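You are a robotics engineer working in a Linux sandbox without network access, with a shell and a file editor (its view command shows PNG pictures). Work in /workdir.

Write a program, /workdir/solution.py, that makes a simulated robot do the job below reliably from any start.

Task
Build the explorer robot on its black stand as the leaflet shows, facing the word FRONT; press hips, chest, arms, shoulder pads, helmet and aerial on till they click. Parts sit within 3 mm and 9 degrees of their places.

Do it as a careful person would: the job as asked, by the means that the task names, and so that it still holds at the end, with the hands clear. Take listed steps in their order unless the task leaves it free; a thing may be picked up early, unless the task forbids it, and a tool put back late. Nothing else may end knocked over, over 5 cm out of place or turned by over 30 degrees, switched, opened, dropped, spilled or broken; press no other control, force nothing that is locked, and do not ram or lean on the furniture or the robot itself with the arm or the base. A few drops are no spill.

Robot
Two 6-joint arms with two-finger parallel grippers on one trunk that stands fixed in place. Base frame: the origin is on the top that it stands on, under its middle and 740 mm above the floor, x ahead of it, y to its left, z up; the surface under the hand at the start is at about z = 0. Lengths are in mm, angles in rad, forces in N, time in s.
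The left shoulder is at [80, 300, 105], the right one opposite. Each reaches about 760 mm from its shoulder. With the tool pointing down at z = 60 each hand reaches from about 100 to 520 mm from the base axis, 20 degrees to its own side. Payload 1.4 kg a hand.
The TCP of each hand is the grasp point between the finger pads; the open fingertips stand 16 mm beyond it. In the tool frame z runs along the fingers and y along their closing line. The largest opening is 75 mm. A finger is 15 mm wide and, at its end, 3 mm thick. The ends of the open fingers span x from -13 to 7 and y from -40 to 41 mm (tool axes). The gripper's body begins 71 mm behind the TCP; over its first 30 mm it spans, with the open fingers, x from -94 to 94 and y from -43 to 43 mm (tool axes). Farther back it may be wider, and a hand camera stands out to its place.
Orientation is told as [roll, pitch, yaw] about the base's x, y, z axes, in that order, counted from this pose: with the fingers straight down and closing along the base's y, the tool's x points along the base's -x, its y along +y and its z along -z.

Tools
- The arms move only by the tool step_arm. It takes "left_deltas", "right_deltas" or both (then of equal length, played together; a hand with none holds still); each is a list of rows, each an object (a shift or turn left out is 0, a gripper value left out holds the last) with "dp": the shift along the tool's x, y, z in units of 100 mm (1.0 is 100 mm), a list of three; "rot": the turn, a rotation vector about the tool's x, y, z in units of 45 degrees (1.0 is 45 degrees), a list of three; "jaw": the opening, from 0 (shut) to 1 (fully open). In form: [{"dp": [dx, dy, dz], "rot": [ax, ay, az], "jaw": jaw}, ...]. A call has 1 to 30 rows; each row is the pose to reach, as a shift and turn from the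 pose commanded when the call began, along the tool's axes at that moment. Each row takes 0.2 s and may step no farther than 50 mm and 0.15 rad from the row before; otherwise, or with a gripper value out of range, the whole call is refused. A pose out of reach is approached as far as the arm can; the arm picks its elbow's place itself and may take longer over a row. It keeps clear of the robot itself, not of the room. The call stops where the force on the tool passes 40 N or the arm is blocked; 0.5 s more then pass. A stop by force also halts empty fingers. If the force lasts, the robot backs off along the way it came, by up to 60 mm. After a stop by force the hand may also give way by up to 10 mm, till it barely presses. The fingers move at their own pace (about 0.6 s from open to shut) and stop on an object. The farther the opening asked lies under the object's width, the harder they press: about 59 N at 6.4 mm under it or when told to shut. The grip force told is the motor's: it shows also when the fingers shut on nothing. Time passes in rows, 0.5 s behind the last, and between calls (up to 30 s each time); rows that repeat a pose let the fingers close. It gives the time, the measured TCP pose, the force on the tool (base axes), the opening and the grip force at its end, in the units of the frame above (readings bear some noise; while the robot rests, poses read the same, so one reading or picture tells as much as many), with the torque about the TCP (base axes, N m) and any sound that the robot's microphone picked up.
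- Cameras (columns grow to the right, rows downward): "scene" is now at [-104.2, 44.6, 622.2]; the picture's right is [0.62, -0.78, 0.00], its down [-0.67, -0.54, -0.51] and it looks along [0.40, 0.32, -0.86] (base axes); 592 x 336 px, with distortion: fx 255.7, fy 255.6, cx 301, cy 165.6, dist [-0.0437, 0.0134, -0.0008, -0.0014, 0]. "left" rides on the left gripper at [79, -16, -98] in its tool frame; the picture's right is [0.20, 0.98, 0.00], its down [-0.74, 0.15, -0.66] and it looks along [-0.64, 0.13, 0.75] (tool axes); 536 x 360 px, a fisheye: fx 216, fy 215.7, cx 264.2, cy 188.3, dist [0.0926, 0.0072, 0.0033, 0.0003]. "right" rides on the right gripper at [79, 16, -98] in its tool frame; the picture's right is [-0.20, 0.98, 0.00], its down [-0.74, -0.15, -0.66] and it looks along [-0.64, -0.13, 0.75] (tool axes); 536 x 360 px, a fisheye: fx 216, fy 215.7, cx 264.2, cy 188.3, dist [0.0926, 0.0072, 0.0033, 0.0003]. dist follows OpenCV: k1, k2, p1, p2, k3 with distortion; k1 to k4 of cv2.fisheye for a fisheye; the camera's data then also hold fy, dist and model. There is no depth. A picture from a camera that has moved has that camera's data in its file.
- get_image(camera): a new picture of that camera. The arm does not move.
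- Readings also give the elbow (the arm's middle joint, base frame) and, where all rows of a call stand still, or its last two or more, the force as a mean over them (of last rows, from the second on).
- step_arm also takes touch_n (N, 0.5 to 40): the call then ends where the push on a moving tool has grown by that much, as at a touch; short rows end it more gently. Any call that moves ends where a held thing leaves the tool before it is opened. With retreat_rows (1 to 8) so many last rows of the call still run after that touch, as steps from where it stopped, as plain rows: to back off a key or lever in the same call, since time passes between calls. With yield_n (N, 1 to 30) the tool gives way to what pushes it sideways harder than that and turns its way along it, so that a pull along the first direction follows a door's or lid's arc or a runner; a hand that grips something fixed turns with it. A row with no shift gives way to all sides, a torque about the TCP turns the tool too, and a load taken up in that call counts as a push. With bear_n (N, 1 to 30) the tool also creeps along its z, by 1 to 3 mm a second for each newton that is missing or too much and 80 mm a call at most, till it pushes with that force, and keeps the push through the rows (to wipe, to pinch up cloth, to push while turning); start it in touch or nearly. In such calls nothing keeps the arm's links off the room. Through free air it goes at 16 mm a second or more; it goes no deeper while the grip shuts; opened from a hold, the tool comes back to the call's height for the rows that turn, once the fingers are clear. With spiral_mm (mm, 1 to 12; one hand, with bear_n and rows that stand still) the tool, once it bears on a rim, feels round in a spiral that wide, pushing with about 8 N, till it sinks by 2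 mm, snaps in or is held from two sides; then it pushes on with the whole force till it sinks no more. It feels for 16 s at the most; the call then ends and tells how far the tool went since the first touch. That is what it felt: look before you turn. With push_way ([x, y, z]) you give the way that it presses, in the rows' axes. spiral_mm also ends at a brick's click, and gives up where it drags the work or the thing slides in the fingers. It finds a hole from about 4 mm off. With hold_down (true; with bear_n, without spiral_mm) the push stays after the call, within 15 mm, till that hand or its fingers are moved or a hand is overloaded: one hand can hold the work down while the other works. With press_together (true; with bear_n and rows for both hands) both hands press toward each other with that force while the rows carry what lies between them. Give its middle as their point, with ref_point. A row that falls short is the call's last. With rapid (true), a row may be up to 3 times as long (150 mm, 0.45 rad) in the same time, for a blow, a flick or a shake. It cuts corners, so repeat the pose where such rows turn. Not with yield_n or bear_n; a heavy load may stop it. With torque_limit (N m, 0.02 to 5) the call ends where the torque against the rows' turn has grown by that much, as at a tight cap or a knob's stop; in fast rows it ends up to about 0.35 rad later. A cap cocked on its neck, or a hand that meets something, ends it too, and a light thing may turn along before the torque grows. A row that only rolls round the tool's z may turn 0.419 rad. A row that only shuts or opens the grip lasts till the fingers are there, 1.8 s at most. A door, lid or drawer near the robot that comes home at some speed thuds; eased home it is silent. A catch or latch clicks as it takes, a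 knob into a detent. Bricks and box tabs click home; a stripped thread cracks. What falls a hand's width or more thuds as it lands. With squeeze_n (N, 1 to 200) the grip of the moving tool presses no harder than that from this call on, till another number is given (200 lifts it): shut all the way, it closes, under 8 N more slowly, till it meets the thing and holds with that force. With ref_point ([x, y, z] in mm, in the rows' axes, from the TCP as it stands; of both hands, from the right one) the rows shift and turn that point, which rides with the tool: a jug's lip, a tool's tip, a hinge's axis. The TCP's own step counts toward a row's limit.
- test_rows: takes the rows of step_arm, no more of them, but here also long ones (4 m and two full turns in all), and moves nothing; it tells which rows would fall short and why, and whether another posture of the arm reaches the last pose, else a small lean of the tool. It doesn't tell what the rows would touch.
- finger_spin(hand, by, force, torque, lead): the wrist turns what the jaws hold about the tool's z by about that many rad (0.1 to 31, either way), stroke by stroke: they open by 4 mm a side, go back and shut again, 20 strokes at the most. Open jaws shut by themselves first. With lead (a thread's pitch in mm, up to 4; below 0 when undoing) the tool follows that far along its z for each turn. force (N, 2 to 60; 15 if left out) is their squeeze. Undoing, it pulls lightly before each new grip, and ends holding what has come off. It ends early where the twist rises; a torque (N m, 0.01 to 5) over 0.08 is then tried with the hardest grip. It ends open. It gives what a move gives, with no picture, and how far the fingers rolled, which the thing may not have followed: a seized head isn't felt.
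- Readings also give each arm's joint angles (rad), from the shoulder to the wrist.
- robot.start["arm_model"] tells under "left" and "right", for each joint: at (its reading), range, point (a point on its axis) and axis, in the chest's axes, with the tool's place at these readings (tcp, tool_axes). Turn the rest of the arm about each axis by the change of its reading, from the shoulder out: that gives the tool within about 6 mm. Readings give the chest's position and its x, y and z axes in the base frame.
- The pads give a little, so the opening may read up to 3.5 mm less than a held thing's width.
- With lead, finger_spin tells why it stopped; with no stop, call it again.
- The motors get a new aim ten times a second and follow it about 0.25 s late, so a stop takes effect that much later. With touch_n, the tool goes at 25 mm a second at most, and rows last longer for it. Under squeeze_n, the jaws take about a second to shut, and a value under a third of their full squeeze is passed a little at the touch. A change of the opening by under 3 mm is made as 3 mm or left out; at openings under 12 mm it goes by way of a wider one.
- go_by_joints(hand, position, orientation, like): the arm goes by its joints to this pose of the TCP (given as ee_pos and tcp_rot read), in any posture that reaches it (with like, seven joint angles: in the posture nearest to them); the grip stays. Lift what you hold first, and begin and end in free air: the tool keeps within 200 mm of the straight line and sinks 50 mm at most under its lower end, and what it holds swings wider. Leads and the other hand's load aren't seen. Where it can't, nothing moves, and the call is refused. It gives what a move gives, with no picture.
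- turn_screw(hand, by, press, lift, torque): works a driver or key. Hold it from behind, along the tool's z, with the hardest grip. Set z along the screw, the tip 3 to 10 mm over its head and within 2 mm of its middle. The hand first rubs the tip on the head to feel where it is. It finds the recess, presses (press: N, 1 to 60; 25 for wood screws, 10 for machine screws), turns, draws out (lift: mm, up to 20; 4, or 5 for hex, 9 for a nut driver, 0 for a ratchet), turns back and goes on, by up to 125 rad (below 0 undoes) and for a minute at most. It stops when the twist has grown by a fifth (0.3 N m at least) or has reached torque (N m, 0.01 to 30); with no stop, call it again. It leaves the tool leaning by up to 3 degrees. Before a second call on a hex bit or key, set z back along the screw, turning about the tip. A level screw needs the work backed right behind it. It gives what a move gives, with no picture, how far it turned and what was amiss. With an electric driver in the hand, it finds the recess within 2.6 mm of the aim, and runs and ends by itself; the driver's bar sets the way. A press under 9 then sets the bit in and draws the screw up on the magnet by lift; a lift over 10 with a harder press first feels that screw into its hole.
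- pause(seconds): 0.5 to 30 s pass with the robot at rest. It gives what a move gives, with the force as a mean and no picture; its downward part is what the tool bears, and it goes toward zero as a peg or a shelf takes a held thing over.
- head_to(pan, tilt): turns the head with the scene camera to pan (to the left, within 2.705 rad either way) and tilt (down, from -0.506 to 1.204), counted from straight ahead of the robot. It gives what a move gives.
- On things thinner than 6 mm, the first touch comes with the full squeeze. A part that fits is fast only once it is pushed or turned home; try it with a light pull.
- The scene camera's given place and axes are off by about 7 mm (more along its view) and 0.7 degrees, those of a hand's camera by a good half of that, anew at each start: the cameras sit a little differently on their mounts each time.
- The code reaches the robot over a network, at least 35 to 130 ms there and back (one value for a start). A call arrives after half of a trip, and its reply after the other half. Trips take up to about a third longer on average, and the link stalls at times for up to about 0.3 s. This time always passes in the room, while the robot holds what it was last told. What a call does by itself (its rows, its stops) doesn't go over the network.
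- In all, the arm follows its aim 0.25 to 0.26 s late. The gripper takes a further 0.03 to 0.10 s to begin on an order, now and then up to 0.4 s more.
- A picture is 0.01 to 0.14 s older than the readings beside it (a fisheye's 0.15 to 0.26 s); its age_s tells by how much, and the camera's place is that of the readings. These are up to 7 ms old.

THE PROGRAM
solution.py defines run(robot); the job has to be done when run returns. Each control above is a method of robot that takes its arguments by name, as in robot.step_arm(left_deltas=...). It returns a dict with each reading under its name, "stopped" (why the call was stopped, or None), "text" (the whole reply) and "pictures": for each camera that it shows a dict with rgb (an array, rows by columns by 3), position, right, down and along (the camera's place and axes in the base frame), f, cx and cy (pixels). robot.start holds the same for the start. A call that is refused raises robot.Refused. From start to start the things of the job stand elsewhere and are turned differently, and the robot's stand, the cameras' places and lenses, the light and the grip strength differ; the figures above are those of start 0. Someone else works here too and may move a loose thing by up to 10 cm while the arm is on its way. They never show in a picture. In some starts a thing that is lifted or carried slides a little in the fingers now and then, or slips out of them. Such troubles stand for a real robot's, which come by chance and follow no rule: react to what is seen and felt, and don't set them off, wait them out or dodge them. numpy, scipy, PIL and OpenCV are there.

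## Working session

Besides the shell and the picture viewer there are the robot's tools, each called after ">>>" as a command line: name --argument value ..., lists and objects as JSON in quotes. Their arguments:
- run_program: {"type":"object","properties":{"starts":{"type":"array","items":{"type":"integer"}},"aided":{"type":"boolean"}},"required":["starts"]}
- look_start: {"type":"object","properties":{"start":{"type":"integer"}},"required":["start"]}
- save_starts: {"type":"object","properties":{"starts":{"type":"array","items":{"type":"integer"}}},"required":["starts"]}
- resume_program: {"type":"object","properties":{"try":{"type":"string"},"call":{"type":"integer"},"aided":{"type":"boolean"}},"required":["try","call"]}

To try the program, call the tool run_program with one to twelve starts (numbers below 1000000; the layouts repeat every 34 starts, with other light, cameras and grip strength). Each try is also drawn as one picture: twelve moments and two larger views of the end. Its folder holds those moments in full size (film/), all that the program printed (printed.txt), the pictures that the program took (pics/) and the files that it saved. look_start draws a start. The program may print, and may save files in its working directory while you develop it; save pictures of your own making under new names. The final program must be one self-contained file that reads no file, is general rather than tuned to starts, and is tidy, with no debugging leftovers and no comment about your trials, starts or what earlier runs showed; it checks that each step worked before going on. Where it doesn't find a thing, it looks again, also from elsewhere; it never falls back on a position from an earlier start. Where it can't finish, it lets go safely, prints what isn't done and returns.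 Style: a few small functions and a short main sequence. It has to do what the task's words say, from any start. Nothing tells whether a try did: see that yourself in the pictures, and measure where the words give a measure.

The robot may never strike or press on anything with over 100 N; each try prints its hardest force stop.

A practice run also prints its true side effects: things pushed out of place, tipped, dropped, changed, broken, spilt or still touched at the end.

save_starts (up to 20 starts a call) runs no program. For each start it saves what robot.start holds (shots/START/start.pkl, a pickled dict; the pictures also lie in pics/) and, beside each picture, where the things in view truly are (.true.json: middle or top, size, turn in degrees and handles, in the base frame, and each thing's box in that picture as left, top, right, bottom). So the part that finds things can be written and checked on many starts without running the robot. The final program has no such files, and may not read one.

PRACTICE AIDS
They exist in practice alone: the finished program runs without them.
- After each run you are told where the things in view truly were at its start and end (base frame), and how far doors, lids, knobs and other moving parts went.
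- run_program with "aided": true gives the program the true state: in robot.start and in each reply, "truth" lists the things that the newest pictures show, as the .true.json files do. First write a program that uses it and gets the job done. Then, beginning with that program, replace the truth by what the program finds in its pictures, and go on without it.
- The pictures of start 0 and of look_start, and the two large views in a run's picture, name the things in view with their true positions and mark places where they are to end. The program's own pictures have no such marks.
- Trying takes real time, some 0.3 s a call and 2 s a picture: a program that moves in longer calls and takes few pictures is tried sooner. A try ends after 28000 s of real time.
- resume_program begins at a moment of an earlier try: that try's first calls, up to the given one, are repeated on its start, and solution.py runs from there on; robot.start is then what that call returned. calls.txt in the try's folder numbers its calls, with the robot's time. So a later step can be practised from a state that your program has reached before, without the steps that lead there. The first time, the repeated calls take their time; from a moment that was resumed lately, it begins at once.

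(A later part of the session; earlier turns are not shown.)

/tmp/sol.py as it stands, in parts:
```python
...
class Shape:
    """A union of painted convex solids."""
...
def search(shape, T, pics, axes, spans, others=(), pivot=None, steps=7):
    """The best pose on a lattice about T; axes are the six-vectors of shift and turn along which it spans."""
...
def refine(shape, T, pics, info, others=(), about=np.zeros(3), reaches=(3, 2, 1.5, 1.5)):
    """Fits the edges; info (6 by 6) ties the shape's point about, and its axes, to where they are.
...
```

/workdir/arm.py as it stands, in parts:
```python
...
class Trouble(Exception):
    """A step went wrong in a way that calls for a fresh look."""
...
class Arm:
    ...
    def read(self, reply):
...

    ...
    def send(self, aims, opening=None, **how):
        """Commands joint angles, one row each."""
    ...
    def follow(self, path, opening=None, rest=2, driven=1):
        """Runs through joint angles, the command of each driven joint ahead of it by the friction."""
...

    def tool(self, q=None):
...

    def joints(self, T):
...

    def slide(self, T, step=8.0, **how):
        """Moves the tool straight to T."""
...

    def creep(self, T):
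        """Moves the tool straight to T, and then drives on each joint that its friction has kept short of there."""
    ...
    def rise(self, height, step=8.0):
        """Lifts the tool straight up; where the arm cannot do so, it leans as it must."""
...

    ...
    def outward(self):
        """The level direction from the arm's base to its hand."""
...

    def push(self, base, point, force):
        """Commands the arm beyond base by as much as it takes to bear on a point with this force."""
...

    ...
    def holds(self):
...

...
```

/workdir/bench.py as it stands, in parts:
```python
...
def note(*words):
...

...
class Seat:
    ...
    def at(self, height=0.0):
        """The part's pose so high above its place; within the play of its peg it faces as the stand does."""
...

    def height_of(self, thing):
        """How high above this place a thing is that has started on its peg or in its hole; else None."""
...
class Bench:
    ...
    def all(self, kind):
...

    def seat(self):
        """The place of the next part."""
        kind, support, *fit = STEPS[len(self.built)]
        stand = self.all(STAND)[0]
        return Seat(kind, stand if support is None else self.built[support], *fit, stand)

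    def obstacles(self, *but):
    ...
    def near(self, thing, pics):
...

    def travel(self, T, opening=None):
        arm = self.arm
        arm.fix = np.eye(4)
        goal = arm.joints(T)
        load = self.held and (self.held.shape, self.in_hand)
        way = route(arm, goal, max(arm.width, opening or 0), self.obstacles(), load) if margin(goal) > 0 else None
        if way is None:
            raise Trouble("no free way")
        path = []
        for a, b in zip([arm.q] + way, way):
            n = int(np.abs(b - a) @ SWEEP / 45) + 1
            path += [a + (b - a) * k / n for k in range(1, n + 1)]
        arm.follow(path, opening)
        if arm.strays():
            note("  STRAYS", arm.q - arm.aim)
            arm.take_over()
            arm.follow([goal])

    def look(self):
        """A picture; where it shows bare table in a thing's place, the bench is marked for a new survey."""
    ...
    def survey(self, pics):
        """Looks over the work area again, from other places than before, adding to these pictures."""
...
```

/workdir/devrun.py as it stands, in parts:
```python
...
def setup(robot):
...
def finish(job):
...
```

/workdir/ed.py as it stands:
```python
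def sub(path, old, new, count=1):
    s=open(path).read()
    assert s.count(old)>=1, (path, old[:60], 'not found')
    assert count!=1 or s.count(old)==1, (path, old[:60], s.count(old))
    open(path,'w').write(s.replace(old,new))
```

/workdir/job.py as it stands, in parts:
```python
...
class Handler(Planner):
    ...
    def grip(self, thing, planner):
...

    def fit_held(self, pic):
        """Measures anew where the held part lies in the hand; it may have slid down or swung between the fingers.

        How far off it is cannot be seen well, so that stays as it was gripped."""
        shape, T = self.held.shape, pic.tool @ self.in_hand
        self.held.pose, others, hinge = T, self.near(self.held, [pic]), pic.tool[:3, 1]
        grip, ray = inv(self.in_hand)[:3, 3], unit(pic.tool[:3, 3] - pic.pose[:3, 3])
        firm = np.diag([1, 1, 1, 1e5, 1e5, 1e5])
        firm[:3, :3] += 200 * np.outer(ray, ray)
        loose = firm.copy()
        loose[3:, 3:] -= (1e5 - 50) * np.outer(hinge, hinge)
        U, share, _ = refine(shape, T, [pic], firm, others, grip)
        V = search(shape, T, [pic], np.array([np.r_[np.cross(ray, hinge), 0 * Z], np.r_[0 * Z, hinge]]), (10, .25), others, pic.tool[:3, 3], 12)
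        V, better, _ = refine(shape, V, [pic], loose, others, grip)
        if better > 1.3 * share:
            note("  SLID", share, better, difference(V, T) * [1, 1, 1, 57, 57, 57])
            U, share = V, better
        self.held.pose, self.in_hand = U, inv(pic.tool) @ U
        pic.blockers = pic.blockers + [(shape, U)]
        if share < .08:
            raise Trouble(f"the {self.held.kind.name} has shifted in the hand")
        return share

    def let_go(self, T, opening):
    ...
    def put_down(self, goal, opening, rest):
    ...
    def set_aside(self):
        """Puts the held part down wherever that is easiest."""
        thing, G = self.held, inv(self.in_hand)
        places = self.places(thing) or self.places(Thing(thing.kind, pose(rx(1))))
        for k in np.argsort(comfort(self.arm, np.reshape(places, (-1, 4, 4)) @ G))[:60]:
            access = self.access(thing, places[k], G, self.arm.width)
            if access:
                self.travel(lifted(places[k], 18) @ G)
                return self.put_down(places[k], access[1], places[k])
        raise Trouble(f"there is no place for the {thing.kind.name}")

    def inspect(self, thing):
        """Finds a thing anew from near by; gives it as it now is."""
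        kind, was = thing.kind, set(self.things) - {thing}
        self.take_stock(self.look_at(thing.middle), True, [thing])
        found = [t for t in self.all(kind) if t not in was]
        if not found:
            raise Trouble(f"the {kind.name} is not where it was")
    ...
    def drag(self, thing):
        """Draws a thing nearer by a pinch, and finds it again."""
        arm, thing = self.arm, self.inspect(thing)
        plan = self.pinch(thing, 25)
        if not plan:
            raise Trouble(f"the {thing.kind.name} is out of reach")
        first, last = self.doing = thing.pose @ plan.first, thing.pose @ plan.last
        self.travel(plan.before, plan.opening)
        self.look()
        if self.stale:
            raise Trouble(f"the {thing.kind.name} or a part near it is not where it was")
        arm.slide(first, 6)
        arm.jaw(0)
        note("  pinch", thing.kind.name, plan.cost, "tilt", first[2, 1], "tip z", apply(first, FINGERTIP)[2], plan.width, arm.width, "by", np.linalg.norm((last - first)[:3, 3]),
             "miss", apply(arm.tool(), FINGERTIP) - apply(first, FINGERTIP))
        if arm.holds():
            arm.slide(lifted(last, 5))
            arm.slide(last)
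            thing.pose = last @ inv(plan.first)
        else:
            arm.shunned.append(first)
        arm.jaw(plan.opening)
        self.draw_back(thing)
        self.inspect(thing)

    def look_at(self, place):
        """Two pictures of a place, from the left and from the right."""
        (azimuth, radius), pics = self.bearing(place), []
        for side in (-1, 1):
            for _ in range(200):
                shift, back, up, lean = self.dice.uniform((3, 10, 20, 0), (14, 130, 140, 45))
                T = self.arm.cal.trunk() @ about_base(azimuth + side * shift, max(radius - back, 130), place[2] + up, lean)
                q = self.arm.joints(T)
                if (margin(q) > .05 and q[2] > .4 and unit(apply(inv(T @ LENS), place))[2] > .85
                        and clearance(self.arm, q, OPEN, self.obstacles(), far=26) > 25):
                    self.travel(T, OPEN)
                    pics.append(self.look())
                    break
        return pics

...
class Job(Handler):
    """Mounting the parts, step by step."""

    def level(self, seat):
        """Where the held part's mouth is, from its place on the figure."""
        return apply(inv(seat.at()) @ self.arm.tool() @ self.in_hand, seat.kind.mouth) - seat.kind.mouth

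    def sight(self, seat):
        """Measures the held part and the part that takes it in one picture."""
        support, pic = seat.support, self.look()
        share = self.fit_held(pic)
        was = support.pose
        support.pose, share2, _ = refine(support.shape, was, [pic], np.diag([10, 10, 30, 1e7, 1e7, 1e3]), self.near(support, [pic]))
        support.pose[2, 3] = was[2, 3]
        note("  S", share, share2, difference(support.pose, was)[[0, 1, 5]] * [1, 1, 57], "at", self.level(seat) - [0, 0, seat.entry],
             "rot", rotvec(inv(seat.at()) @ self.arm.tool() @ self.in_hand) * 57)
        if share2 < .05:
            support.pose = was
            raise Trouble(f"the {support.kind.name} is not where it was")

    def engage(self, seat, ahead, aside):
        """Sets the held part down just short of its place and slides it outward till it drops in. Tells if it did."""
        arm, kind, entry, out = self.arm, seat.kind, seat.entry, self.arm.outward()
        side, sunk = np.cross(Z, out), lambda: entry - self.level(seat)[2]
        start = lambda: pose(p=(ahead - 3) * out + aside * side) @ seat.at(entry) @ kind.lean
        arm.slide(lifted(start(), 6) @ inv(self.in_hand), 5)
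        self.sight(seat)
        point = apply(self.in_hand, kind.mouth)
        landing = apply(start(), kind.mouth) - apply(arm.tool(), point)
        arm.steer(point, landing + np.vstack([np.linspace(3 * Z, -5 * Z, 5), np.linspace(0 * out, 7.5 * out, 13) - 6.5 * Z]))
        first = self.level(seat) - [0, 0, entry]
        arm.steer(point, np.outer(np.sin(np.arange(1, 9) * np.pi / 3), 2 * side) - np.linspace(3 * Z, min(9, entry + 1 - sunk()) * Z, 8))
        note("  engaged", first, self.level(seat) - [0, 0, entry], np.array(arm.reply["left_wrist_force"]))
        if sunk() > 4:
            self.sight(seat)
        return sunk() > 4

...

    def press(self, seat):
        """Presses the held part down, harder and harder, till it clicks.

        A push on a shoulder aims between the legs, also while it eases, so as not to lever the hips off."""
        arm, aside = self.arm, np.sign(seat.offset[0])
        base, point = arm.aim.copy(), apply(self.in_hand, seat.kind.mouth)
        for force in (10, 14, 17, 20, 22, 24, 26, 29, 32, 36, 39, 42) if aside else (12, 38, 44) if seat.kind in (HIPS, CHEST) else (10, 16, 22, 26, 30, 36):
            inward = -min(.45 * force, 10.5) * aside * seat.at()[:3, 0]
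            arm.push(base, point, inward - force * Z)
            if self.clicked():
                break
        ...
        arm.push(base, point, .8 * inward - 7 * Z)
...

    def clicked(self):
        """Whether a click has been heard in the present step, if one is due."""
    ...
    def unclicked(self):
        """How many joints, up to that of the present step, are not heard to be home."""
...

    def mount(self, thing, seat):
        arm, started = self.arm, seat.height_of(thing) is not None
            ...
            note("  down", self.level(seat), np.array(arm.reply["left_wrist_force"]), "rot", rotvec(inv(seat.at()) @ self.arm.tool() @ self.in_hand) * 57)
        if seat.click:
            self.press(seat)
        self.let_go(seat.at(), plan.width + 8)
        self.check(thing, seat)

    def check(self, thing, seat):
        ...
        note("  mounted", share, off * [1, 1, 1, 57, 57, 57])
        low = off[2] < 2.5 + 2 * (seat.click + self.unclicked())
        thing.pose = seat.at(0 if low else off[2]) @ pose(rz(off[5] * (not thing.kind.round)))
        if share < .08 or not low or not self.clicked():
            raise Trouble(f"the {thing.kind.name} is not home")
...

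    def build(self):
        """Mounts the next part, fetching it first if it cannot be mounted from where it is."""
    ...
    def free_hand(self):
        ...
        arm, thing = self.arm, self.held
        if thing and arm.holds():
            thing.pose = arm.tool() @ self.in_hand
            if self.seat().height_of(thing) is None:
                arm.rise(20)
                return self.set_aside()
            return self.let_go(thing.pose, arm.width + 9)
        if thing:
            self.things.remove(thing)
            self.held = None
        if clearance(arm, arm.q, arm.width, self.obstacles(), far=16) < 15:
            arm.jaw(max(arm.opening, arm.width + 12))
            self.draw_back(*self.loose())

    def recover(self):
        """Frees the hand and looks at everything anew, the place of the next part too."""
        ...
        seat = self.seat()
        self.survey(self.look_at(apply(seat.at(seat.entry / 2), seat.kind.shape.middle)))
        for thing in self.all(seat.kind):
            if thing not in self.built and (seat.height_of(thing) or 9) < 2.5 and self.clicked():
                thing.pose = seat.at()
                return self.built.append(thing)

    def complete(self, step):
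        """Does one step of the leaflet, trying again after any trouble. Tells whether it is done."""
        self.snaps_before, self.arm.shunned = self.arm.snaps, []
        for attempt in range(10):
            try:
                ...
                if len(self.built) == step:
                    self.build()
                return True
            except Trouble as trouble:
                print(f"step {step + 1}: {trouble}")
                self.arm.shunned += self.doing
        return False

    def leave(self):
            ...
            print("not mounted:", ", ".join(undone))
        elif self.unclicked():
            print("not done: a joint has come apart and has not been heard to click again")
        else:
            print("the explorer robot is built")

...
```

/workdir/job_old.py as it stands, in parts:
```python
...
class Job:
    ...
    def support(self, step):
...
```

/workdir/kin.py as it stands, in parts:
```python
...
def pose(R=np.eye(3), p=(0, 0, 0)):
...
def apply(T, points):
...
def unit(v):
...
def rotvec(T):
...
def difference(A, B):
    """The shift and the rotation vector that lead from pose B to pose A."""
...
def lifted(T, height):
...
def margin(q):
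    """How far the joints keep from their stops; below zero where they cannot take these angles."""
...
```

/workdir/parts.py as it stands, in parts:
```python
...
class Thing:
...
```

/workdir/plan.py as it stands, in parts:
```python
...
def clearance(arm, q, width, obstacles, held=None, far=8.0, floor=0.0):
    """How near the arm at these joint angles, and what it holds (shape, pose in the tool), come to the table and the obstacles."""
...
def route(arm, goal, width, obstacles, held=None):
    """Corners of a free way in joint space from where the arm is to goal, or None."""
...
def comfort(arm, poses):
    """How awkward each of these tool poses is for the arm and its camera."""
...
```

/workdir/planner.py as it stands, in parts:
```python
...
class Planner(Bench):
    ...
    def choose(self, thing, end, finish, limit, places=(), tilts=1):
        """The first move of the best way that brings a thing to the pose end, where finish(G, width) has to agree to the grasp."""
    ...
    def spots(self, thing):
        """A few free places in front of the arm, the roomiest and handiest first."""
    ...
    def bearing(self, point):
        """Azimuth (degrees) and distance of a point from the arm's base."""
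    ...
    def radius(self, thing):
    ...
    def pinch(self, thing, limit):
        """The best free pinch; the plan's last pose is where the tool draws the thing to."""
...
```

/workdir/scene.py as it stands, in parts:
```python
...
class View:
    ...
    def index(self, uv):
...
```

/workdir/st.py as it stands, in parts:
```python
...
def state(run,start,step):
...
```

```bash
cd /workdir; sed -n '/^13 backpack/,$p' runs/040_start11/printed.txt | cut -c1-190 | grep -v '^ *$' | head -90; cat snd.py
```

```text
13 backpack (call 440) wall 899 cpu 165
  plan 4.8345113 w 59 lean 28.0
  seen backpack 0.38 [ 0.03 -0.21 -0.   -0.   -0.   -0.08]
  gripped -0.8 share 0.45 in hand [-0.68 -0.06  0.33 -0.16 -0.17 -0.73]
  S 0.37 0.17 [-0.04  0.57  0.13] at [ 0.19 -0.62 18.21] rot [-0.47  0.08 -0.03]
  S 0.47 0.29 [ 0.24 -0.02 -1.23] at [ 1.67 -2.65  3.71] rot [-0.78 -0.09 -0.17]
  engaged [ 0.41  1.4  -5.09] [  0.05   0.9  -11.38] [-1.5  0.5  0.2]
  S 0.2 0.29 [ 0.18 -0.2   0.09] at [ -0.02  -0.44 -11.59] rot [-2.73 -1.54 -0.17]
  down [ 0.17 -1.01  1.36] [ 2.5 -0.4  0.6] rot [-0.66 -0.11 -0.05]
  mounted 0.55 [ 0.    0.11 -0.75  0.02 -0.01 -0.49]
14 tank (call 459) wall 935 cpu 170
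  plan 1.8939071 w 16 lean 36.0
  seen tank 0.28 [ -0.08  -0.1   -0.    -0.    -0.   -14.34]
  gripped -1.0 share 0.19 in hand [-2.21 -0.07  0.26 -2.41 -0.25 -3.57]
  S 0.27 0.34 [-0.3   0.12  0.42] at [ 1.27  0.44 20.46] rot [-0.11  0.36  0.13]
  S 0.16 0.31 [-0.08  0.05 -0.63] at [ 2.05 -4.34  2.96] rot [-0.6  -0.1   0.02]
  engaged [-0.43  0.94 -8.02] [ -0.22   0.86 -15.34] [-0.4 -0.8  1.5]
  S 0.23 0.12 [ 0.01 -0.01 -0.09] at [  0.12   0.35 -15.57] rot [-2.42 -2.26 -0.16]
  down [ 0.72 -0.62  0.1 ] [1.9 0.9 1.7] rot [-0.22 -0.07 -0.09]
  mounted 0.39 [ 0.22  0.23 -0.3  -0.1   0.1   0.3 ]
15 tank (call 478) wall 971 cpu 178
  plan 1.148412 w 16 lean 32.0
  seen tank 0.28 [ -0.06  -0.28  -0.     0.    -0.   -10.91]
  gripped -1.3 share 0.28 in hand [-0.04 -0.27 -0.18 -1.33 -0.19 -2.58]
  S 0.34 0.43 [-0.03  0.02 -0.85] at [-0.02  1.13 21.95] rot [0.01 0.37 0.05]
  S 0.18 0.4 [-0.04 -0.01 -0.1 ] at [ 2.49 -2.83  3.23] rot [-0.43 -0.   -0.02]
  engaged [ 0.04  1.64 -8.35] [  0.43   1.65 -15.76] [-0.6  0.4  0. ]
  S 0.18 0.3 [-0.02  0.03  0.28] at [  0.03   1.25 -15.64] rot [-2.74 -1.56 -0.02]
  down [-0.18 -0.8   0.24] [1.8 0.1 1.3] rot [-0.34  0.06 -0.08]
  mounted 0.36 [-0.01 -0.13 -0.07  0.06  0.01  0.58]
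16 helmet (call 497) wall 1009 cpu 184
  plan 2.3566716 w 32 lean 36.0
  seen helmet 0.3 [-0.07  0.06  0.   -0.   -0.    0.21]
  gripped -0.6 share 0.33 in hand [-1.17  0.07  0.29  0.37 -0.29  0.74]
  S 0.33 0.33 [-0.02 -0.05  0.04] at [-1.05 -0.68 19.41] rot [-0.19  0.38  0.4 ]
  S 0.37 0.36 [-0.07  0.04 -0.08] at [ 1.9  -2.86  4.57] rot [-0.59 -0.12  0.28]
  engaged [-0.21 -0.28 -6.26] [ -0.48  -0.73 -10.31] [-1.1 -0.1  1.1]
  S 0.38 0.34 [ 0.04 -0.11  0.24] at [  0.22  -0.31 -10.09] rot [-2.42 -2.03  0.14]
  down [ 0.57 -0.28  1.26] [ 1.3 -0.3  1.7] rot [0.03 0.34 0.03]
  press 26 [ 1.26 -3.75 -7.7 ] [ 0.5 -0.8 19.6] 7 0 rot [-1.3  -0.17  0.19]
  mounted 0.34 [ 0.02  0.02  0.09 -0.05 -0.05  2.22]
17 aerial (call 522) wall 1048 cpu 188
  plan 9.443904 w 16 lean 48.0
  seen aerial 0.32 [ 1.55 -0.15  0.    0.    0.   -0.01]
  gripped -0.6 share 0.32 in hand [ 0.4   0.24  0.13 -0.58 -0.06 -0.66]
  S 0.36 0.3 [-0.15  0.09 -1.11] at [ 2.15  0.38 19.18] rot [ 0.17 -0.05 -0.22]
  S 0.35 0.31 [-0.05  0.02 -0.14] at [ 2.8  -1.56  4.57] rot [-0.41 -0.24  0.02]
  engaged [-1.49 -0.13 -6.06] [-1.03  0.16 -5.88] [-0.8 -1.3  1.4]
  S 0.29 0.26 [ 0.07 -0.07  0.42] at [-0.94  0.01 -5.68] rot [-3.39 -0.26  0.18]
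  down [-0.85 -1.24  1.87] [ 1.1 -1.   1.6] rot [-0.12  0.62  0.37]
  press 22 [ 1.97 -2.19 -3.39] [ 2.3  0.4 17. ] 8 0 rot [-0.55 -0.48  0.06]
  mounted 0.42 [-0.08  0.08  0.52 -0.03 -0.01 -0.12]
18 flag (call 546) wall 1093 cpu 191
  plan 4.8819504 w 8 lean 27.22
  seen flag 0.07 [0.09 0.42 0.   0.67 0.05 1.48]
  gripped -1.3 share 0.16 in hand [1.05 0.33 4.59 0.63 0.13 2.1 ]
  S 0.21 0.39 [-0.11  0.14 -1.01] at [ 1.52 -1.34 18.61] rot [-0.92 -0.06 -0.07]
  S 0.22 0.38 [-0.04 -0.01 -0.25] at [ 2.8  -2.71  4.33] rot [-0.69 -0.45  0.05]
  engaged [ 1.09 -0.39 -7.64] [  1.79  -0.26 -17.2 ] [-1.8 -0.2  0.7]
  S 0.14 0.33 [ 0.02 -0.21 -0.04] at [  1.04  -1.02 -17.41] rot [-3.15 -2.76  0.03]
  down [ 0.14 -1.25  2.31] [ 2.8 -0.3  1.4] rot [-0.39 -0.25  0.14]
  mounted 0.15 [ 0.01 -0.02 -1.37  0.14  0.12 -0.52]
19 lantern (call 564) wall 1129 cpu 198
  plan -0.35322198 w 22 lean 28.41
  seen lantern 0.31 [ -0.14   0.02   0.1   -0.24  -0.42 -17.13]
  gripped -1.5 share 0.4 in hand [-0.2  -1.57  0.99  0.77  0.16 -2.06]
  S 0.39 0.33 [-0.28  0.11 -0.9 ] at [ 3.86  2.68 19.25] rot [-0.19 -0.45 -0.28]
  S 0.33 0.32 [ 0.02 -0.    0.05] at [ 2.31 -0.74  5.64] rot [-0.36 -0.18 -0.14]
  engaged [ 0.28 -0.39 -8.79] [  0.65  -1.01 -15.02] [-2.3 -0.2  2.8]
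  S 0.35 0.31 [-0.06  0.03  0.01] at [  0.45  -0.91 -15.05] rot [-4.24 -2.21  0.07]
  down [ 0.71 -0.07  1.1 ] [ 1.2 -0.4  0.8] rot [-0.54 -0.13 -0.  ]
  mounted 0.48 [-0.05 -0.06  0.28 -0.01 -0.04  0.01]
the explorer robot is built
from t15 import *
import re
# sounds by step: snd.py RUN starts
for s in sys.argv[2:]:
    shots,log=loadrun(sys.argv[1],s)
    steps=[(int(m.group(2)),int(m.group(1))) for m in re.finditer(r'^(\d+) .*\(call (\d+)\)',open('/workdir/runs/%03d_start%s/printed.txt'%(int(sys.argv[1]),s)).read(),re.M)]
    base=steps[0][0] if steps[0][1] else 0
    print(s,' | '.join('%d/%d %s %d'%(max([k for c,k in steps if c<=i+base] or [0]),i,r['heard'],r.get('left_wrist_force',[0,0,0])[2]) for i,(n,kw,r) in enumerate(log) if r.get('heard')))
```

```bash
cd /workdir; tail -n 30 t65.py t66.py t69.py t64.py; cat show.py
```

```text
==> t65.py <==
from st import *
run,start=map(int,sys.argv[1].split(':')); shots,log=loadrun(run,start)
for i in range(int(sys.argv[2]),int(sys.argv[3])):
    p,things,held,ih,k=shots[i]; d=difference(p.pose,p.told)
    print(i,k,p.tool[:3,3].round().astype(int).tolist(),lean(p.tool),np.round(getattr(p,'info',())).astype(int).tolist(),d[:3].round().astype(int).tolist(),end=' | ')

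==> t66.py <==
import sys,glob; sys.path.insert(0,'/workdir')
from st import *
rows_=[]
for d in sorted(glob.glob('runs/0*_start*')):
    if int(d[5:8])<int(sys.argv[1]): continue
    try: shots,log=pickle.load(open(d+'/log.pkl','rb'))[:2]
    except Exception: continue
    C=None
    for k,(n,kw,r) in enumerate(log):
        if n=='go_by_joints': C=pose(Rot.from_euler('xyz',kw['orientation']).as_matrix()@DOWN,kw['position'])
        elif n=='step_arm' and C is not None and 'left_deltas' in kw:
            P=[C@pose(turn(np.array(x.get('rot',(0,0,0)))*np.pi/4),np.array(x.get('dp',(0,0,0)))*100) for x in kw['left_deltas']]; C=P[-1]; Q=ik(np.array(P)); q=ik(read_pose(r))
            if np.nanmin(Q[:,2])<.47 or np.isnan(Q).any(): rows_.append((round(float(np.nanmin(Q[:,2])),2),round(float(Q[-1,2]),2),d[6:8]+':'+d.split('start')[1],k,np.nan_to_num(np.round((q-Q[-1])[1:4]*1e3)).astype(int).tolist(),'R'*('reach' in r['text'])+'S'*bool(r['stopped'])))
for x in sorted(rows_)[:50]: print(*x,end=' | ')

==> t69.py <==
from st import *
for h in (8,12,16,20,24,28,34):
    out=[]
    for tw in (0,15,-15,30,-30,45,-45,90):
        best=(0,0)
        for lean_ in range(44,86):
            R=tool(0,lean_)@rz(np.radians(tw))
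            P=np.vstack([WRIST.points,gripper(30).points[32:]])
            if ((P-FINGERTIP)@R[2]).min()+h<3: continue
            T=np.array([pose(R,np.array([60+r,300,h])-R@FINGERTIP) for r in range(640,800,2)]); q=ik(T); ok=(q[:,2]>.38)&(margin(q)>.05)
            if ok.any(): best=max(best,(640+2*np.nonzero(ok)[0].max(),lean_))
        out.append('%d:%d/%d'%(tw,*best))
    print(h,*out)
for q3 in (.5,.38,.3,.2,.1): print(q3,np.linalg.norm(fk(np.array([0,1.2,q3,0,1.57,0]))[:3,3]-[80,300,105]).round(), np.linalg.norm(chain(np.array([0,1.2,q3,0,1.57,0]))[0][3][:3,3]-[80,300,105]) if 0 else '')
print([ (s,round(float(state(40,s,6).arm.cal.x[2]),3)) for s in (0,5,9,10,11,12)])

==> t64.py <==
from st import *
job,shots,log=final(40,10,15); arm=job.arm
tank=[t for t in job.loose() if t.kind is TANK][0]; arm.read(log[623][2]); tank.pose=arm.tool()@shots[-1][3]; tank.pose[2,3]=0
arm.read(log[625][2]); arm.fix=np.eye(4)
def travel(T,o):
    g=arm.joints(T); t=time.time(); w=route(arm,g,o,job.obstacles()); print(T[:3,3].round(),lean(T),w and len(w),'%.1fs'%(time.time()-t),'start clear',[round(clearance(arm,raised(arm.q,h),o,job.obstacles(),None,30)) for h in (70,90,110,130,180,240,300)])
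job.travel=travel; job.look=lambda:0
seat=job.seat()
for _ in range(2): job.look_at(apply(seat.at(seat.entry/2),seat.kind.shape.middle))
print(arm.q.round(2),[raised(arm.q,h).round(2) for h in (130,240)])
from devrun import *
from look import virt
from mont import *
import glob
def loadrun(n,s=''):
    return pickle.load(open(glob.glob(f'/workdir/runs/{int(n):03d}_start{s}*')[0]+'/log.pkl','rb'))[:2]
def overlay(shot,k=2):
    p,things,held,in_hand,idx=shot[:5]
    im=up(p.rgb[:,:,::-1].copy(),k); p=copy.copy(p); p.rgb=p.rgb.astype(np.float32)
    L=[(ALL[n].shape,T) for n,T in things if n!=held and n in ALL]
    if held: L.append((ALL[held].shape,p.tool@in_hand))
    p.blockers=p.blockers[:1]
    for s,T in L:
        if np.linalg.norm(T[:3,3]-p.pose[:3,3])>330 or not p.shows(p.project(apply(T,s.middle)),-40): continue
        for u in Outline(s,T,p,[o for o in L if o[1] is not T],3).uv: cv2.circle(im,(int((u[0]+.5)*k*8-4),int((u[1]+.5)*k*8-4)),6,(0,255,255),-1,cv2.LINE_AA,3)
    return im
if __name__=='__main__':
    shots,log=loadrun(*sys.argv[1].split(':'))
    ims=[overlay(shots[int(i)])[80:640,236:836] for i in sys.argv[2:]]
    print(len(shots)); mont(ims,min(3,len(ims)))
```

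```bash
cd /workdir; cp job.py job_047.py; python3 - <<'E'
from ed import sub
# --- fit_held
sub('job.py','''    def fit_held(self, pic):
        """Measures anew where the held part lies in the hand; it may have slid down or swung between the fingers.
''','''    def fit_held(self, pic, free=True):
        """Measures anew where the held part lies in the hand; while it hangs free, it may have slid down or swung between the fingers.
''')
sub('job.py','''        U, share, _ = refine(shape, T, [pic], firm, others, grip)
        V = search(shape, T, [pic], np.array([np.r_[np.cross(ray, hinge), 0 * Z], np.r_[0 * Z, hinge]]), (10, .25), others, pic.tool[:3, 3], 12)
        V, better, _ = refine(shape, V, [pic], loose, others, grip)
        if better > 1.3 * share:
            note("  SLID", share, better, difference(V, T) * [1, 1, 1, 57, 57, 57])
            U, share = V, better
        self.held.pose, self.in_hand = U, inv(pic.tool) @ U
        pic.blockers = pic.blockers + [(shape, U)]
        if share < .08:
''','''        U, share, count = refine(shape, T, [pic], firm, others, grip)
        if free:
            V = search(shape, T, [pic], np.array([np.r_[np.cross(ray, hinge), 0 * Z], np.r_[0 * Z, hinge]]), (10, .25), others, pic.tool[:3, 3], 12)
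            V, better, edges = refine(shape, V, [pic], loose, others, grip)
            if better > 1.45 * share and edges > 50:
                note("  SLID", share, better, count, edges, difference(V, T) * [1, 1, 1, 57, 57, 57])
                U, share = V, better
        self.held.pose, self.in_hand = U, inv(pic.tool) @ U
        pic.blockers = pic.blockers + [(shape, U)]
        if share < .08 and count > 50 and free:
''')
sub('job.py','''            raise Trouble(f"the {self.held.kind.name} has shifted in the hand")
        return share
''','''            raise Trouble(f"the {self.held.kind.name} has shifted in the hand")
        note("  H", share, count)
''')
# --- set_aside
sub('job.py','''        places = self.places(thing) or self.places(Thing(thing.kind, pose(rx(1))))
        for k in np.argsort(comfort(self.arm, np.reshape(places, (-1, 4, 4)) @ G))[:60]:
            access = self.access(thing, places[k], G, self.arm.width)
            if access:
                self.travel(lifted(places[k], 18) @ G)
                return self.put_down(places[k], access[1], places[k])
        raise Trouble(f"there is no place for the {thing.kind.name}")
''','''        places = self.places(thing) or self.places(Thing(thing.kind, pose(rx(1))))
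        places = np.reshape([T @ S for T in places for S in thing.kind.spins], (-1, 4, 4))
        costs = comfort(self.arm, places @ G)
        places = [places[k] for k in np.argsort(costs)[:60] if costs[k] < np.inf]
        for spot, lean in itertools.product(self.spots(thing), (30, 45, 15, 60)):
            T = pose(tool(self.bearing(np.array(spot))[0], lean), spot) @ self.in_hand
            places.append(lifted(T, -apply(T, thing.shape.points)[:, 2].min()))
        for place in places:
            access = self.access(thing, place, G, self.arm.width)
            if access and self.way(lifted(place, 18) @ G):
                self.travel(lifted(place, 18) @ G)
                return self.put_down(place, access[1], place)
        raise Trouble(f"there is no place for the {thing.kind.name}")
''')
sub('bench.py','''    def travel(self, T, opening=None):
        arm = self.arm
        arm.fix = np.eye(4)
        goal = arm.joints(T)
        load = self.held and (self.held.shape, self.in_hand)
        way = route(arm, goal, max(arm.width, opening or 0), self.obstacles(), load) if margin(goal) > 0 else None
        if way is None:
''','''    def way(self, T, opening=None):
        """Corners of a free way to a tool pose, or None."""
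        arm, load = self.arm, self.held and (self.held.shape, self.in_hand)
        arm.fix = np.eye(4)
        return route(arm, arm.joints(T), max(arm.width, opening or 0), self.obstacles(), load) if margin(arm.joints(T)) > 0 else None

    def travel(self, T, opening=None):
        arm, way = self.arm, self.way(T, opening)
        if way is None:
''')
sub('bench.py','arm.follow([goal])','arm.follow(way[-1:])')
sub('bench.py','''    def seat(self):
        """The place of the next part."""
        kind, support, *fit = STEPS[len(self.built)]
''','''    def seat(self):
        """The place of the next part, or of the last when all are on."""
        kind, support, *fit = STEPS[min(len(self.built), len(STEPS) - 1)]
''')
# --- drag
sub('job.py','''        arm.slide(first, 6)
        arm.jaw(0)
''','''        arm.creep(first)
        arm.jaw(0, 5)
''')
sub('job.py','''        if arm.holds():
            arm.slide(lifted(last, 5))
''','''        if arm.width > 1.5:
            arm.slide(lifted(last, 5))
''')
sub('job.py','''            for _ in range(200):
                shift,''','''            for _ in range(300):
                shift,''')
sub('job.py','''q[2] > .4 and unit(apply(inv(T @ LENS), place))[2] > .85
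                        and clearance(self.arm, q, OPEN, self.obstacles(), far=26) > 25):
''','''q[2] > .5 and unit(apply(inv(T @ LENS), place))[2] > .85
                        and clearance(self.arm, q, OPEN, self.obstacles(), far=26) > 25 and self.way(T, OPEN)):
''')
# --- sight
a='''    def sight(self, seat):
        """Measures the held part and the part that takes it in one picture."""
'''
s=open('job.py').read(); i=s.index(a); j=s.index('    def engage(self')
s=s[:i]+'''    def sight(self, seat, free=True):
        """Measures the held part and the part that takes it in one picture; where little of that shows, the whole figure."""
        pic, parts, place = self.look(), [seat.support], seat.support.pose
        self.fit_held(pic, free)
        tie = np.diag([10, 10, 1e4, 1e7, 1e7, 1e3])
        T, share, count = refine(seat.support.shape, place, [pic], tie, self.near(seat.support, [pic]))
        if share < .12 or count < 80:
            note("  WHOLE", share, count, difference(T, place)[[0, 1, 5]] * [1, 1, 57])
            parts = self.all(STAND) + self.built
            figure = Shape(*[(paint, apply(inv(place) @ t.pose, np.array(points))) for t in parts for paint, points in t.shape.solids])
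            T, share, count = refine(figure, search(figure, place, [pic], LEVEL[:2], (5, 5)), [pic], tie)
        if share < .08:
            raise Trouble("the figure is not where it was")
        for part in parts:
            part.pose = lifted(T, (place - T)[2, 3]) @ inv(place) @ part.pose
        note("  S", share, count, difference(T, place)[[0, 1, 5]] * [1, 1, 57], "at", self.level(seat) - [0, 0, seat.entry],
             "rot", rotvec(inv(seat.at()) @ self.arm.tool() @ self.in_hand) * 57)

'''+s[j:]
s=s.replace('''        if sunk() > 4:
            self.sight(seat)
''','''        if sunk() > 4:
            self.sight(seat, False)
''')
# --- press etc.
i=s.index('    def press(self, seat):'); j=s.index('    def mount(self, thing, seat):')
s=s[:i]+'''    def unclicked(self, steps):
        """How many joints of so many steps are not heard to be home."""
        return max(0, sum(step[-1] for step in STEPS[:steps]) - self.arm.snaps + self.arm.pops)

    def press(self, point, steps):
        """Presses down on a point of the tool, harder and harder, till the joints of so many steps have clicked or one pops.

        A push on a shoulder aims between the legs, also while it eases, so as not to lever the hips off."""
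        arm, stand, pops = self.arm, self.all(STAND)[0].pose, self.arm.pops
        aside = apply(inv(stand) @ arm.tool(), point)[0]
        base, way = arm.aim.copy(), .1 * arm.outward() - .4 * np.sign(aside) * (abs(aside) > 20) * stand[:3, 0] - Z
        for force in (12, 19, 24, 28, 32, 37, 42, 45):
            arm.push(base, point, force * way)
            if not self.unclicked(steps) or arm.pops > pops:
                break
        note("  press", force, np.array(arm.reply["left_wrist_force"]), arm.snaps, arm.pops)
        arm.push(base, point, .3 * force * way)
        arm.send([base] * 2)

    def poke(self, thing):
        """Presses an arm home with a fingertip on either side of its peg; a gripped one would lever the hips off."""
        arm, corner = self.arm, np.array([FINGER[0][2], 0, FINGER[0][0]])
        top = thing.pose @ pose(p=thing.shape.high * Z)
        poses = np.array([top @ pose(tool(heading, lean)) @ pose(p=-corner) for heading in (0, 180) for lean in range(12, 49, 4)])
        costs = comfort(arm, poses) + comfort(arm, lifted(poses, 25))
        costs += [np.inf if clearance(arm, arm.joints(lifted(T, 15)), 10, self.obstacles()) < 3 else 0 for T in poses]
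        if costs.min() == np.inf:
            raise Trouble(f"there is no way to press the {thing.kind.name}")
        T = poses[costs.argmin()]
        self.travel(lifted(T, 27), 10)
        self.look()
        arm.slide(lifted(T, 3.5), 5)
        arm.slide(T, 3)
        note("  poke", costs.min(), T[2, 2], apply(inv(top) @ arm.tool(), corner))
        self.press(corner, len(self.built))
        arm.slide(lifted(T, 27))

    def reseat(self, thing):
        """Lifts a part of the figure a little, so that a joint that has popped can catch again, and presses it down."""
        arm, place = self.arm, thing.pose
        plan = self.grip(thing, lambda: self.choose(thing, thing.pose, lambda G, width: np.hypot(*G[:2, 3]) < 13 and (0, 0), 50))
        T = arm.tool()
        for height in (6, 1):
            arm.slide(lifted(T, height), 2)
        self.press(apply(self.in_hand, thing.kind.mouth), len(self.built))
        self.let_go(place, plan.width + 8)

    def secure(self):
        """Sees to the clicks that are still due: after a pop it reseats the trunk, else it presses the last part again."""
        pressed = [thing for thing, step in zip(self.built, STEPS) if step[-1]]
        for _ in range(5):
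            if self.unclicked(len(self.built)) <= self.given_up:
                break
            pops = self.arm.pops
            if pops > self.mended:
                self.reseat([thing for thing in pressed if thing.kind in (HIPS, CHEST, HELMET)][-1])
                self.mended = pops
            elif pressed[-1].kind in (LEFT_ARM, RIGHT_ARM):
                self.poke(pressed[-1])
            else:
                self.reseat(pressed[-1])
        self.given_up, self.mended = self.unclicked(len(self.built)), self.arm.pops

'''+s[j:]
open('job.py','w').write(s)
sub('job.py','''        if seat.click:
            self.press(seat)
''','''        if seat.click and thing.kind not in (LEFT_ARM, RIGHT_ARM):
            self.press(apply(self.in_hand, thing.kind.mouth), len(self.built) + 1)
''')
sub('job.py','''        low = off[2] < 2.5 + 2 * (seat.click + self.unclicked())
''','''        low = off[2] < 2.5 + 2 * (seat.click + self.unclicked(len(self.built)))
''')
sub('job.py','if share < .08 or not low or not self.clicked():','if share < .08 or not low:')
sub('job.py','''            if self.seat().height_of(thing) is None:
                arm.rise(20)
''','''            if thing not in self.built and self.seat().height_of(thing) is None:
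                if clearance(arm, arm.q, arm.width, self.obstacles(), (thing.shape, self.in_hand), 16) < 15:
                    arm.rise(20)
''')
sub('job.py','''        if thing:
            self.things.remove(thing)
            self.held = None
''','''        self.held = None
        if thing and thing not in self.built:
            self.things.remove(thing)
''')
sub('job.py','''        self.survey(self.look_at(apply(seat.at(seat.entry / 2), seat.kind.shape.middle)))
        for thing in self.all(seat.kind):
            if thing not in self.built and (seat.height_of(thing) or 9) < 2.5 and self.clicked():
''','''        self.survey(self.look_at(apply(seat.at(seat.entry / 2), seat.kind.shape.middle)))
        for thing in self.all(seat.kind):
            if thing not in self.built and (seat.height_of(thing) or 9) < 2.5:
''')
sub('job.py','''        self.snaps_before, self.arm.shunned = self.arm.snaps, []
''','''        self.arm.shunned = []
''')
sub('job.py','''                    self.build()
                return True
''','''                    self.build()
                self.secure()
                return True
''')
sub('job.py','''        elif self.unclicked():
            print("not done: a joint has come apart and has not been heard to click again")
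''','''        elif self.unclicked(len(STEPS)):
            print("not done: a joint has not been heard to click home")
''')
sub('job.py','''    """Mounting the parts, step by step."""

''','''    """Mounting the parts, step by step."""
    mended = given_up = 0  # pops that have been seen to, and clicks that would not come

''')
E
cat > t71.py <<'E'
from st import *
job=state(40,11,11); arm=job.arm; arm.fix=np.eye(4)
for thing in job.built[9:11]:
    corner = np.array([FINGER[0][2], 0, FINGER[0][0]])
    top = thing.pose @ pose(p=thing.shape.high * Z)
    P=[(h,l) for h in (0, 180) for l in range(12, 49, 4)]
    poses = np.array([top @ pose(tool(heading, lean)) @ pose(p=-corner) for heading,lean in P])
    c1=comfort(arm, poses); c2=comfort(arm, lifted(poses, 25))
    print(thing.kind.name,[(p,round(a,1),round(b,1),round(clearance(arm, arm.joints(lifted(T, 15)), 10, job.obstacles()),1)) for p,a,b,T in zip(P,c1,c2,poses) if a<99])
E
python3 t71.py
```

```text
right arm [((180, 28), np.float64(2.3), np.float64(inf), np.float64(3.6)), ((180, 32), np.float64(1.5), np.float64(inf), np.float64(3.8)), ((180, 36), np.float64(0.8), np.float64(2.1), np.float64(4.0)), ((180, 40), np.float64(0.6), np.float64(1.4), np.float64(4.2)), ((180, 44), np.float64(0.8), np.float64(0.9), np.float64(4.3)), ((180, 48), np.float64(1.1), np.float64(1.1), np.float64(4.4))]
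left arm [((180, 28), np.float64(2.7), np.float64(inf), np.float64(3.8)), ((180, 32), np.float64(2.3), np.float64(inf), np.float64(4.0)), ((180, 36), np.float64(1.9), np.float64(inf), np.float64(4.2)), ((180, 40), np.float64(1.7), np.float64(2.8), np.float64(4.3)), ((180, 44), np.float64(1.6), np.float64(2.6), np.float64(4.5)), ((180, 48), np.float64(1.5), np.float64(2.6), np.float64(4.5))]
```

```bash
cd /workdir; python3 - <<'E'
from ed import sub
sub('job.py','self.obstacles()) < 3 else 0 for T in poses]','self.obstacles()) < 1 else 0 for T in poses]')
sub('job.py','tie = np.diag([10, 10, 1e4, 1e7, 1e7, 1e3])','tie = np.diag([10, 10, 30, 1e7, 1e7, 1e3])')
sub('job.py','''        plan = self.grip(thing, lambda: self.choose(thing, thing.pose, lambda G, width: np.hypot(*G[:2, 3]) < 13 and (0, 0), 50))
        T = arm.tool()
''','''        try:
            plan = self.grip(thing, lambda: self.choose(thing, thing.pose, lambda G, width: np.hypot(*G[:2, 3]) < 13 and (0, 0), 50))
        finally:
            thing.pose = place
        T = arm.tool()
''')
sub('job.py','''        if thing and arm.holds():
            thing.pose = arm.tool() @ self.in_hand
            if thing not in self.built and self.seat().height_of(thing) is None:
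''','''        if thing in self.built:
            return self.let_go(thing.pose, arm.width + 9)
        if thing and arm.holds():
            thing.pose = arm.tool() @ self.in_hand
            if self.seat().height_of(thing) is None:
''')
sub('job.py','''        self.held = None
        if thing and thing not in self.built:
            self.things.remove(thing)
''','''        if thing:
            self.things.remove(thing)
            self.held = None
''')
sub('job.py','''                self.arm.shunned += self.doing
        return False
''','''                self.arm.shunned += self.doing
        return len(self.built) > step
''')
E
cat > solution.py <<'E'
import sys; sys.path.insert(0,'/workdir')
from exp import *
import job as J, bench as B
def say(*w):
    if 'pinch' in w[0]: print('  %.1f tilt %.1f z %.0f w %.0f/%.1f by %.0f miss'%(w[2],w[4],w[6],w[7],w[8],w[10]),w[12].round(0),end=' ')
    if 'STRAY' in w[0]: print(w[0])
def run(robot):
    J.note=B.note=say
    job=setup(robot); job.doing=[]
    try:
        for kind in (HELMET,AERIAL):
            for k in range(4):
                t=job.all(kind)[0]; r=job.radius(t)
                if r<610: break
                if not job.pinch(t,25): print(kind.name,'r%d blocked'%r,end=' '); break
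                print(kind.name[0],'r%d'%r,end='')
                try: job.drag(t)
                except Trouble as e: print(e); job.recover()
                t=job.all(kind)[0]; print('-> r%d up %.1f'%(job.radius(t),t.pose[2,2]))
    except Exception: traceback.print_exc(file=sys.stdout)
    finish(job); print(' '*3000)
E
```

```text
(no output)
```

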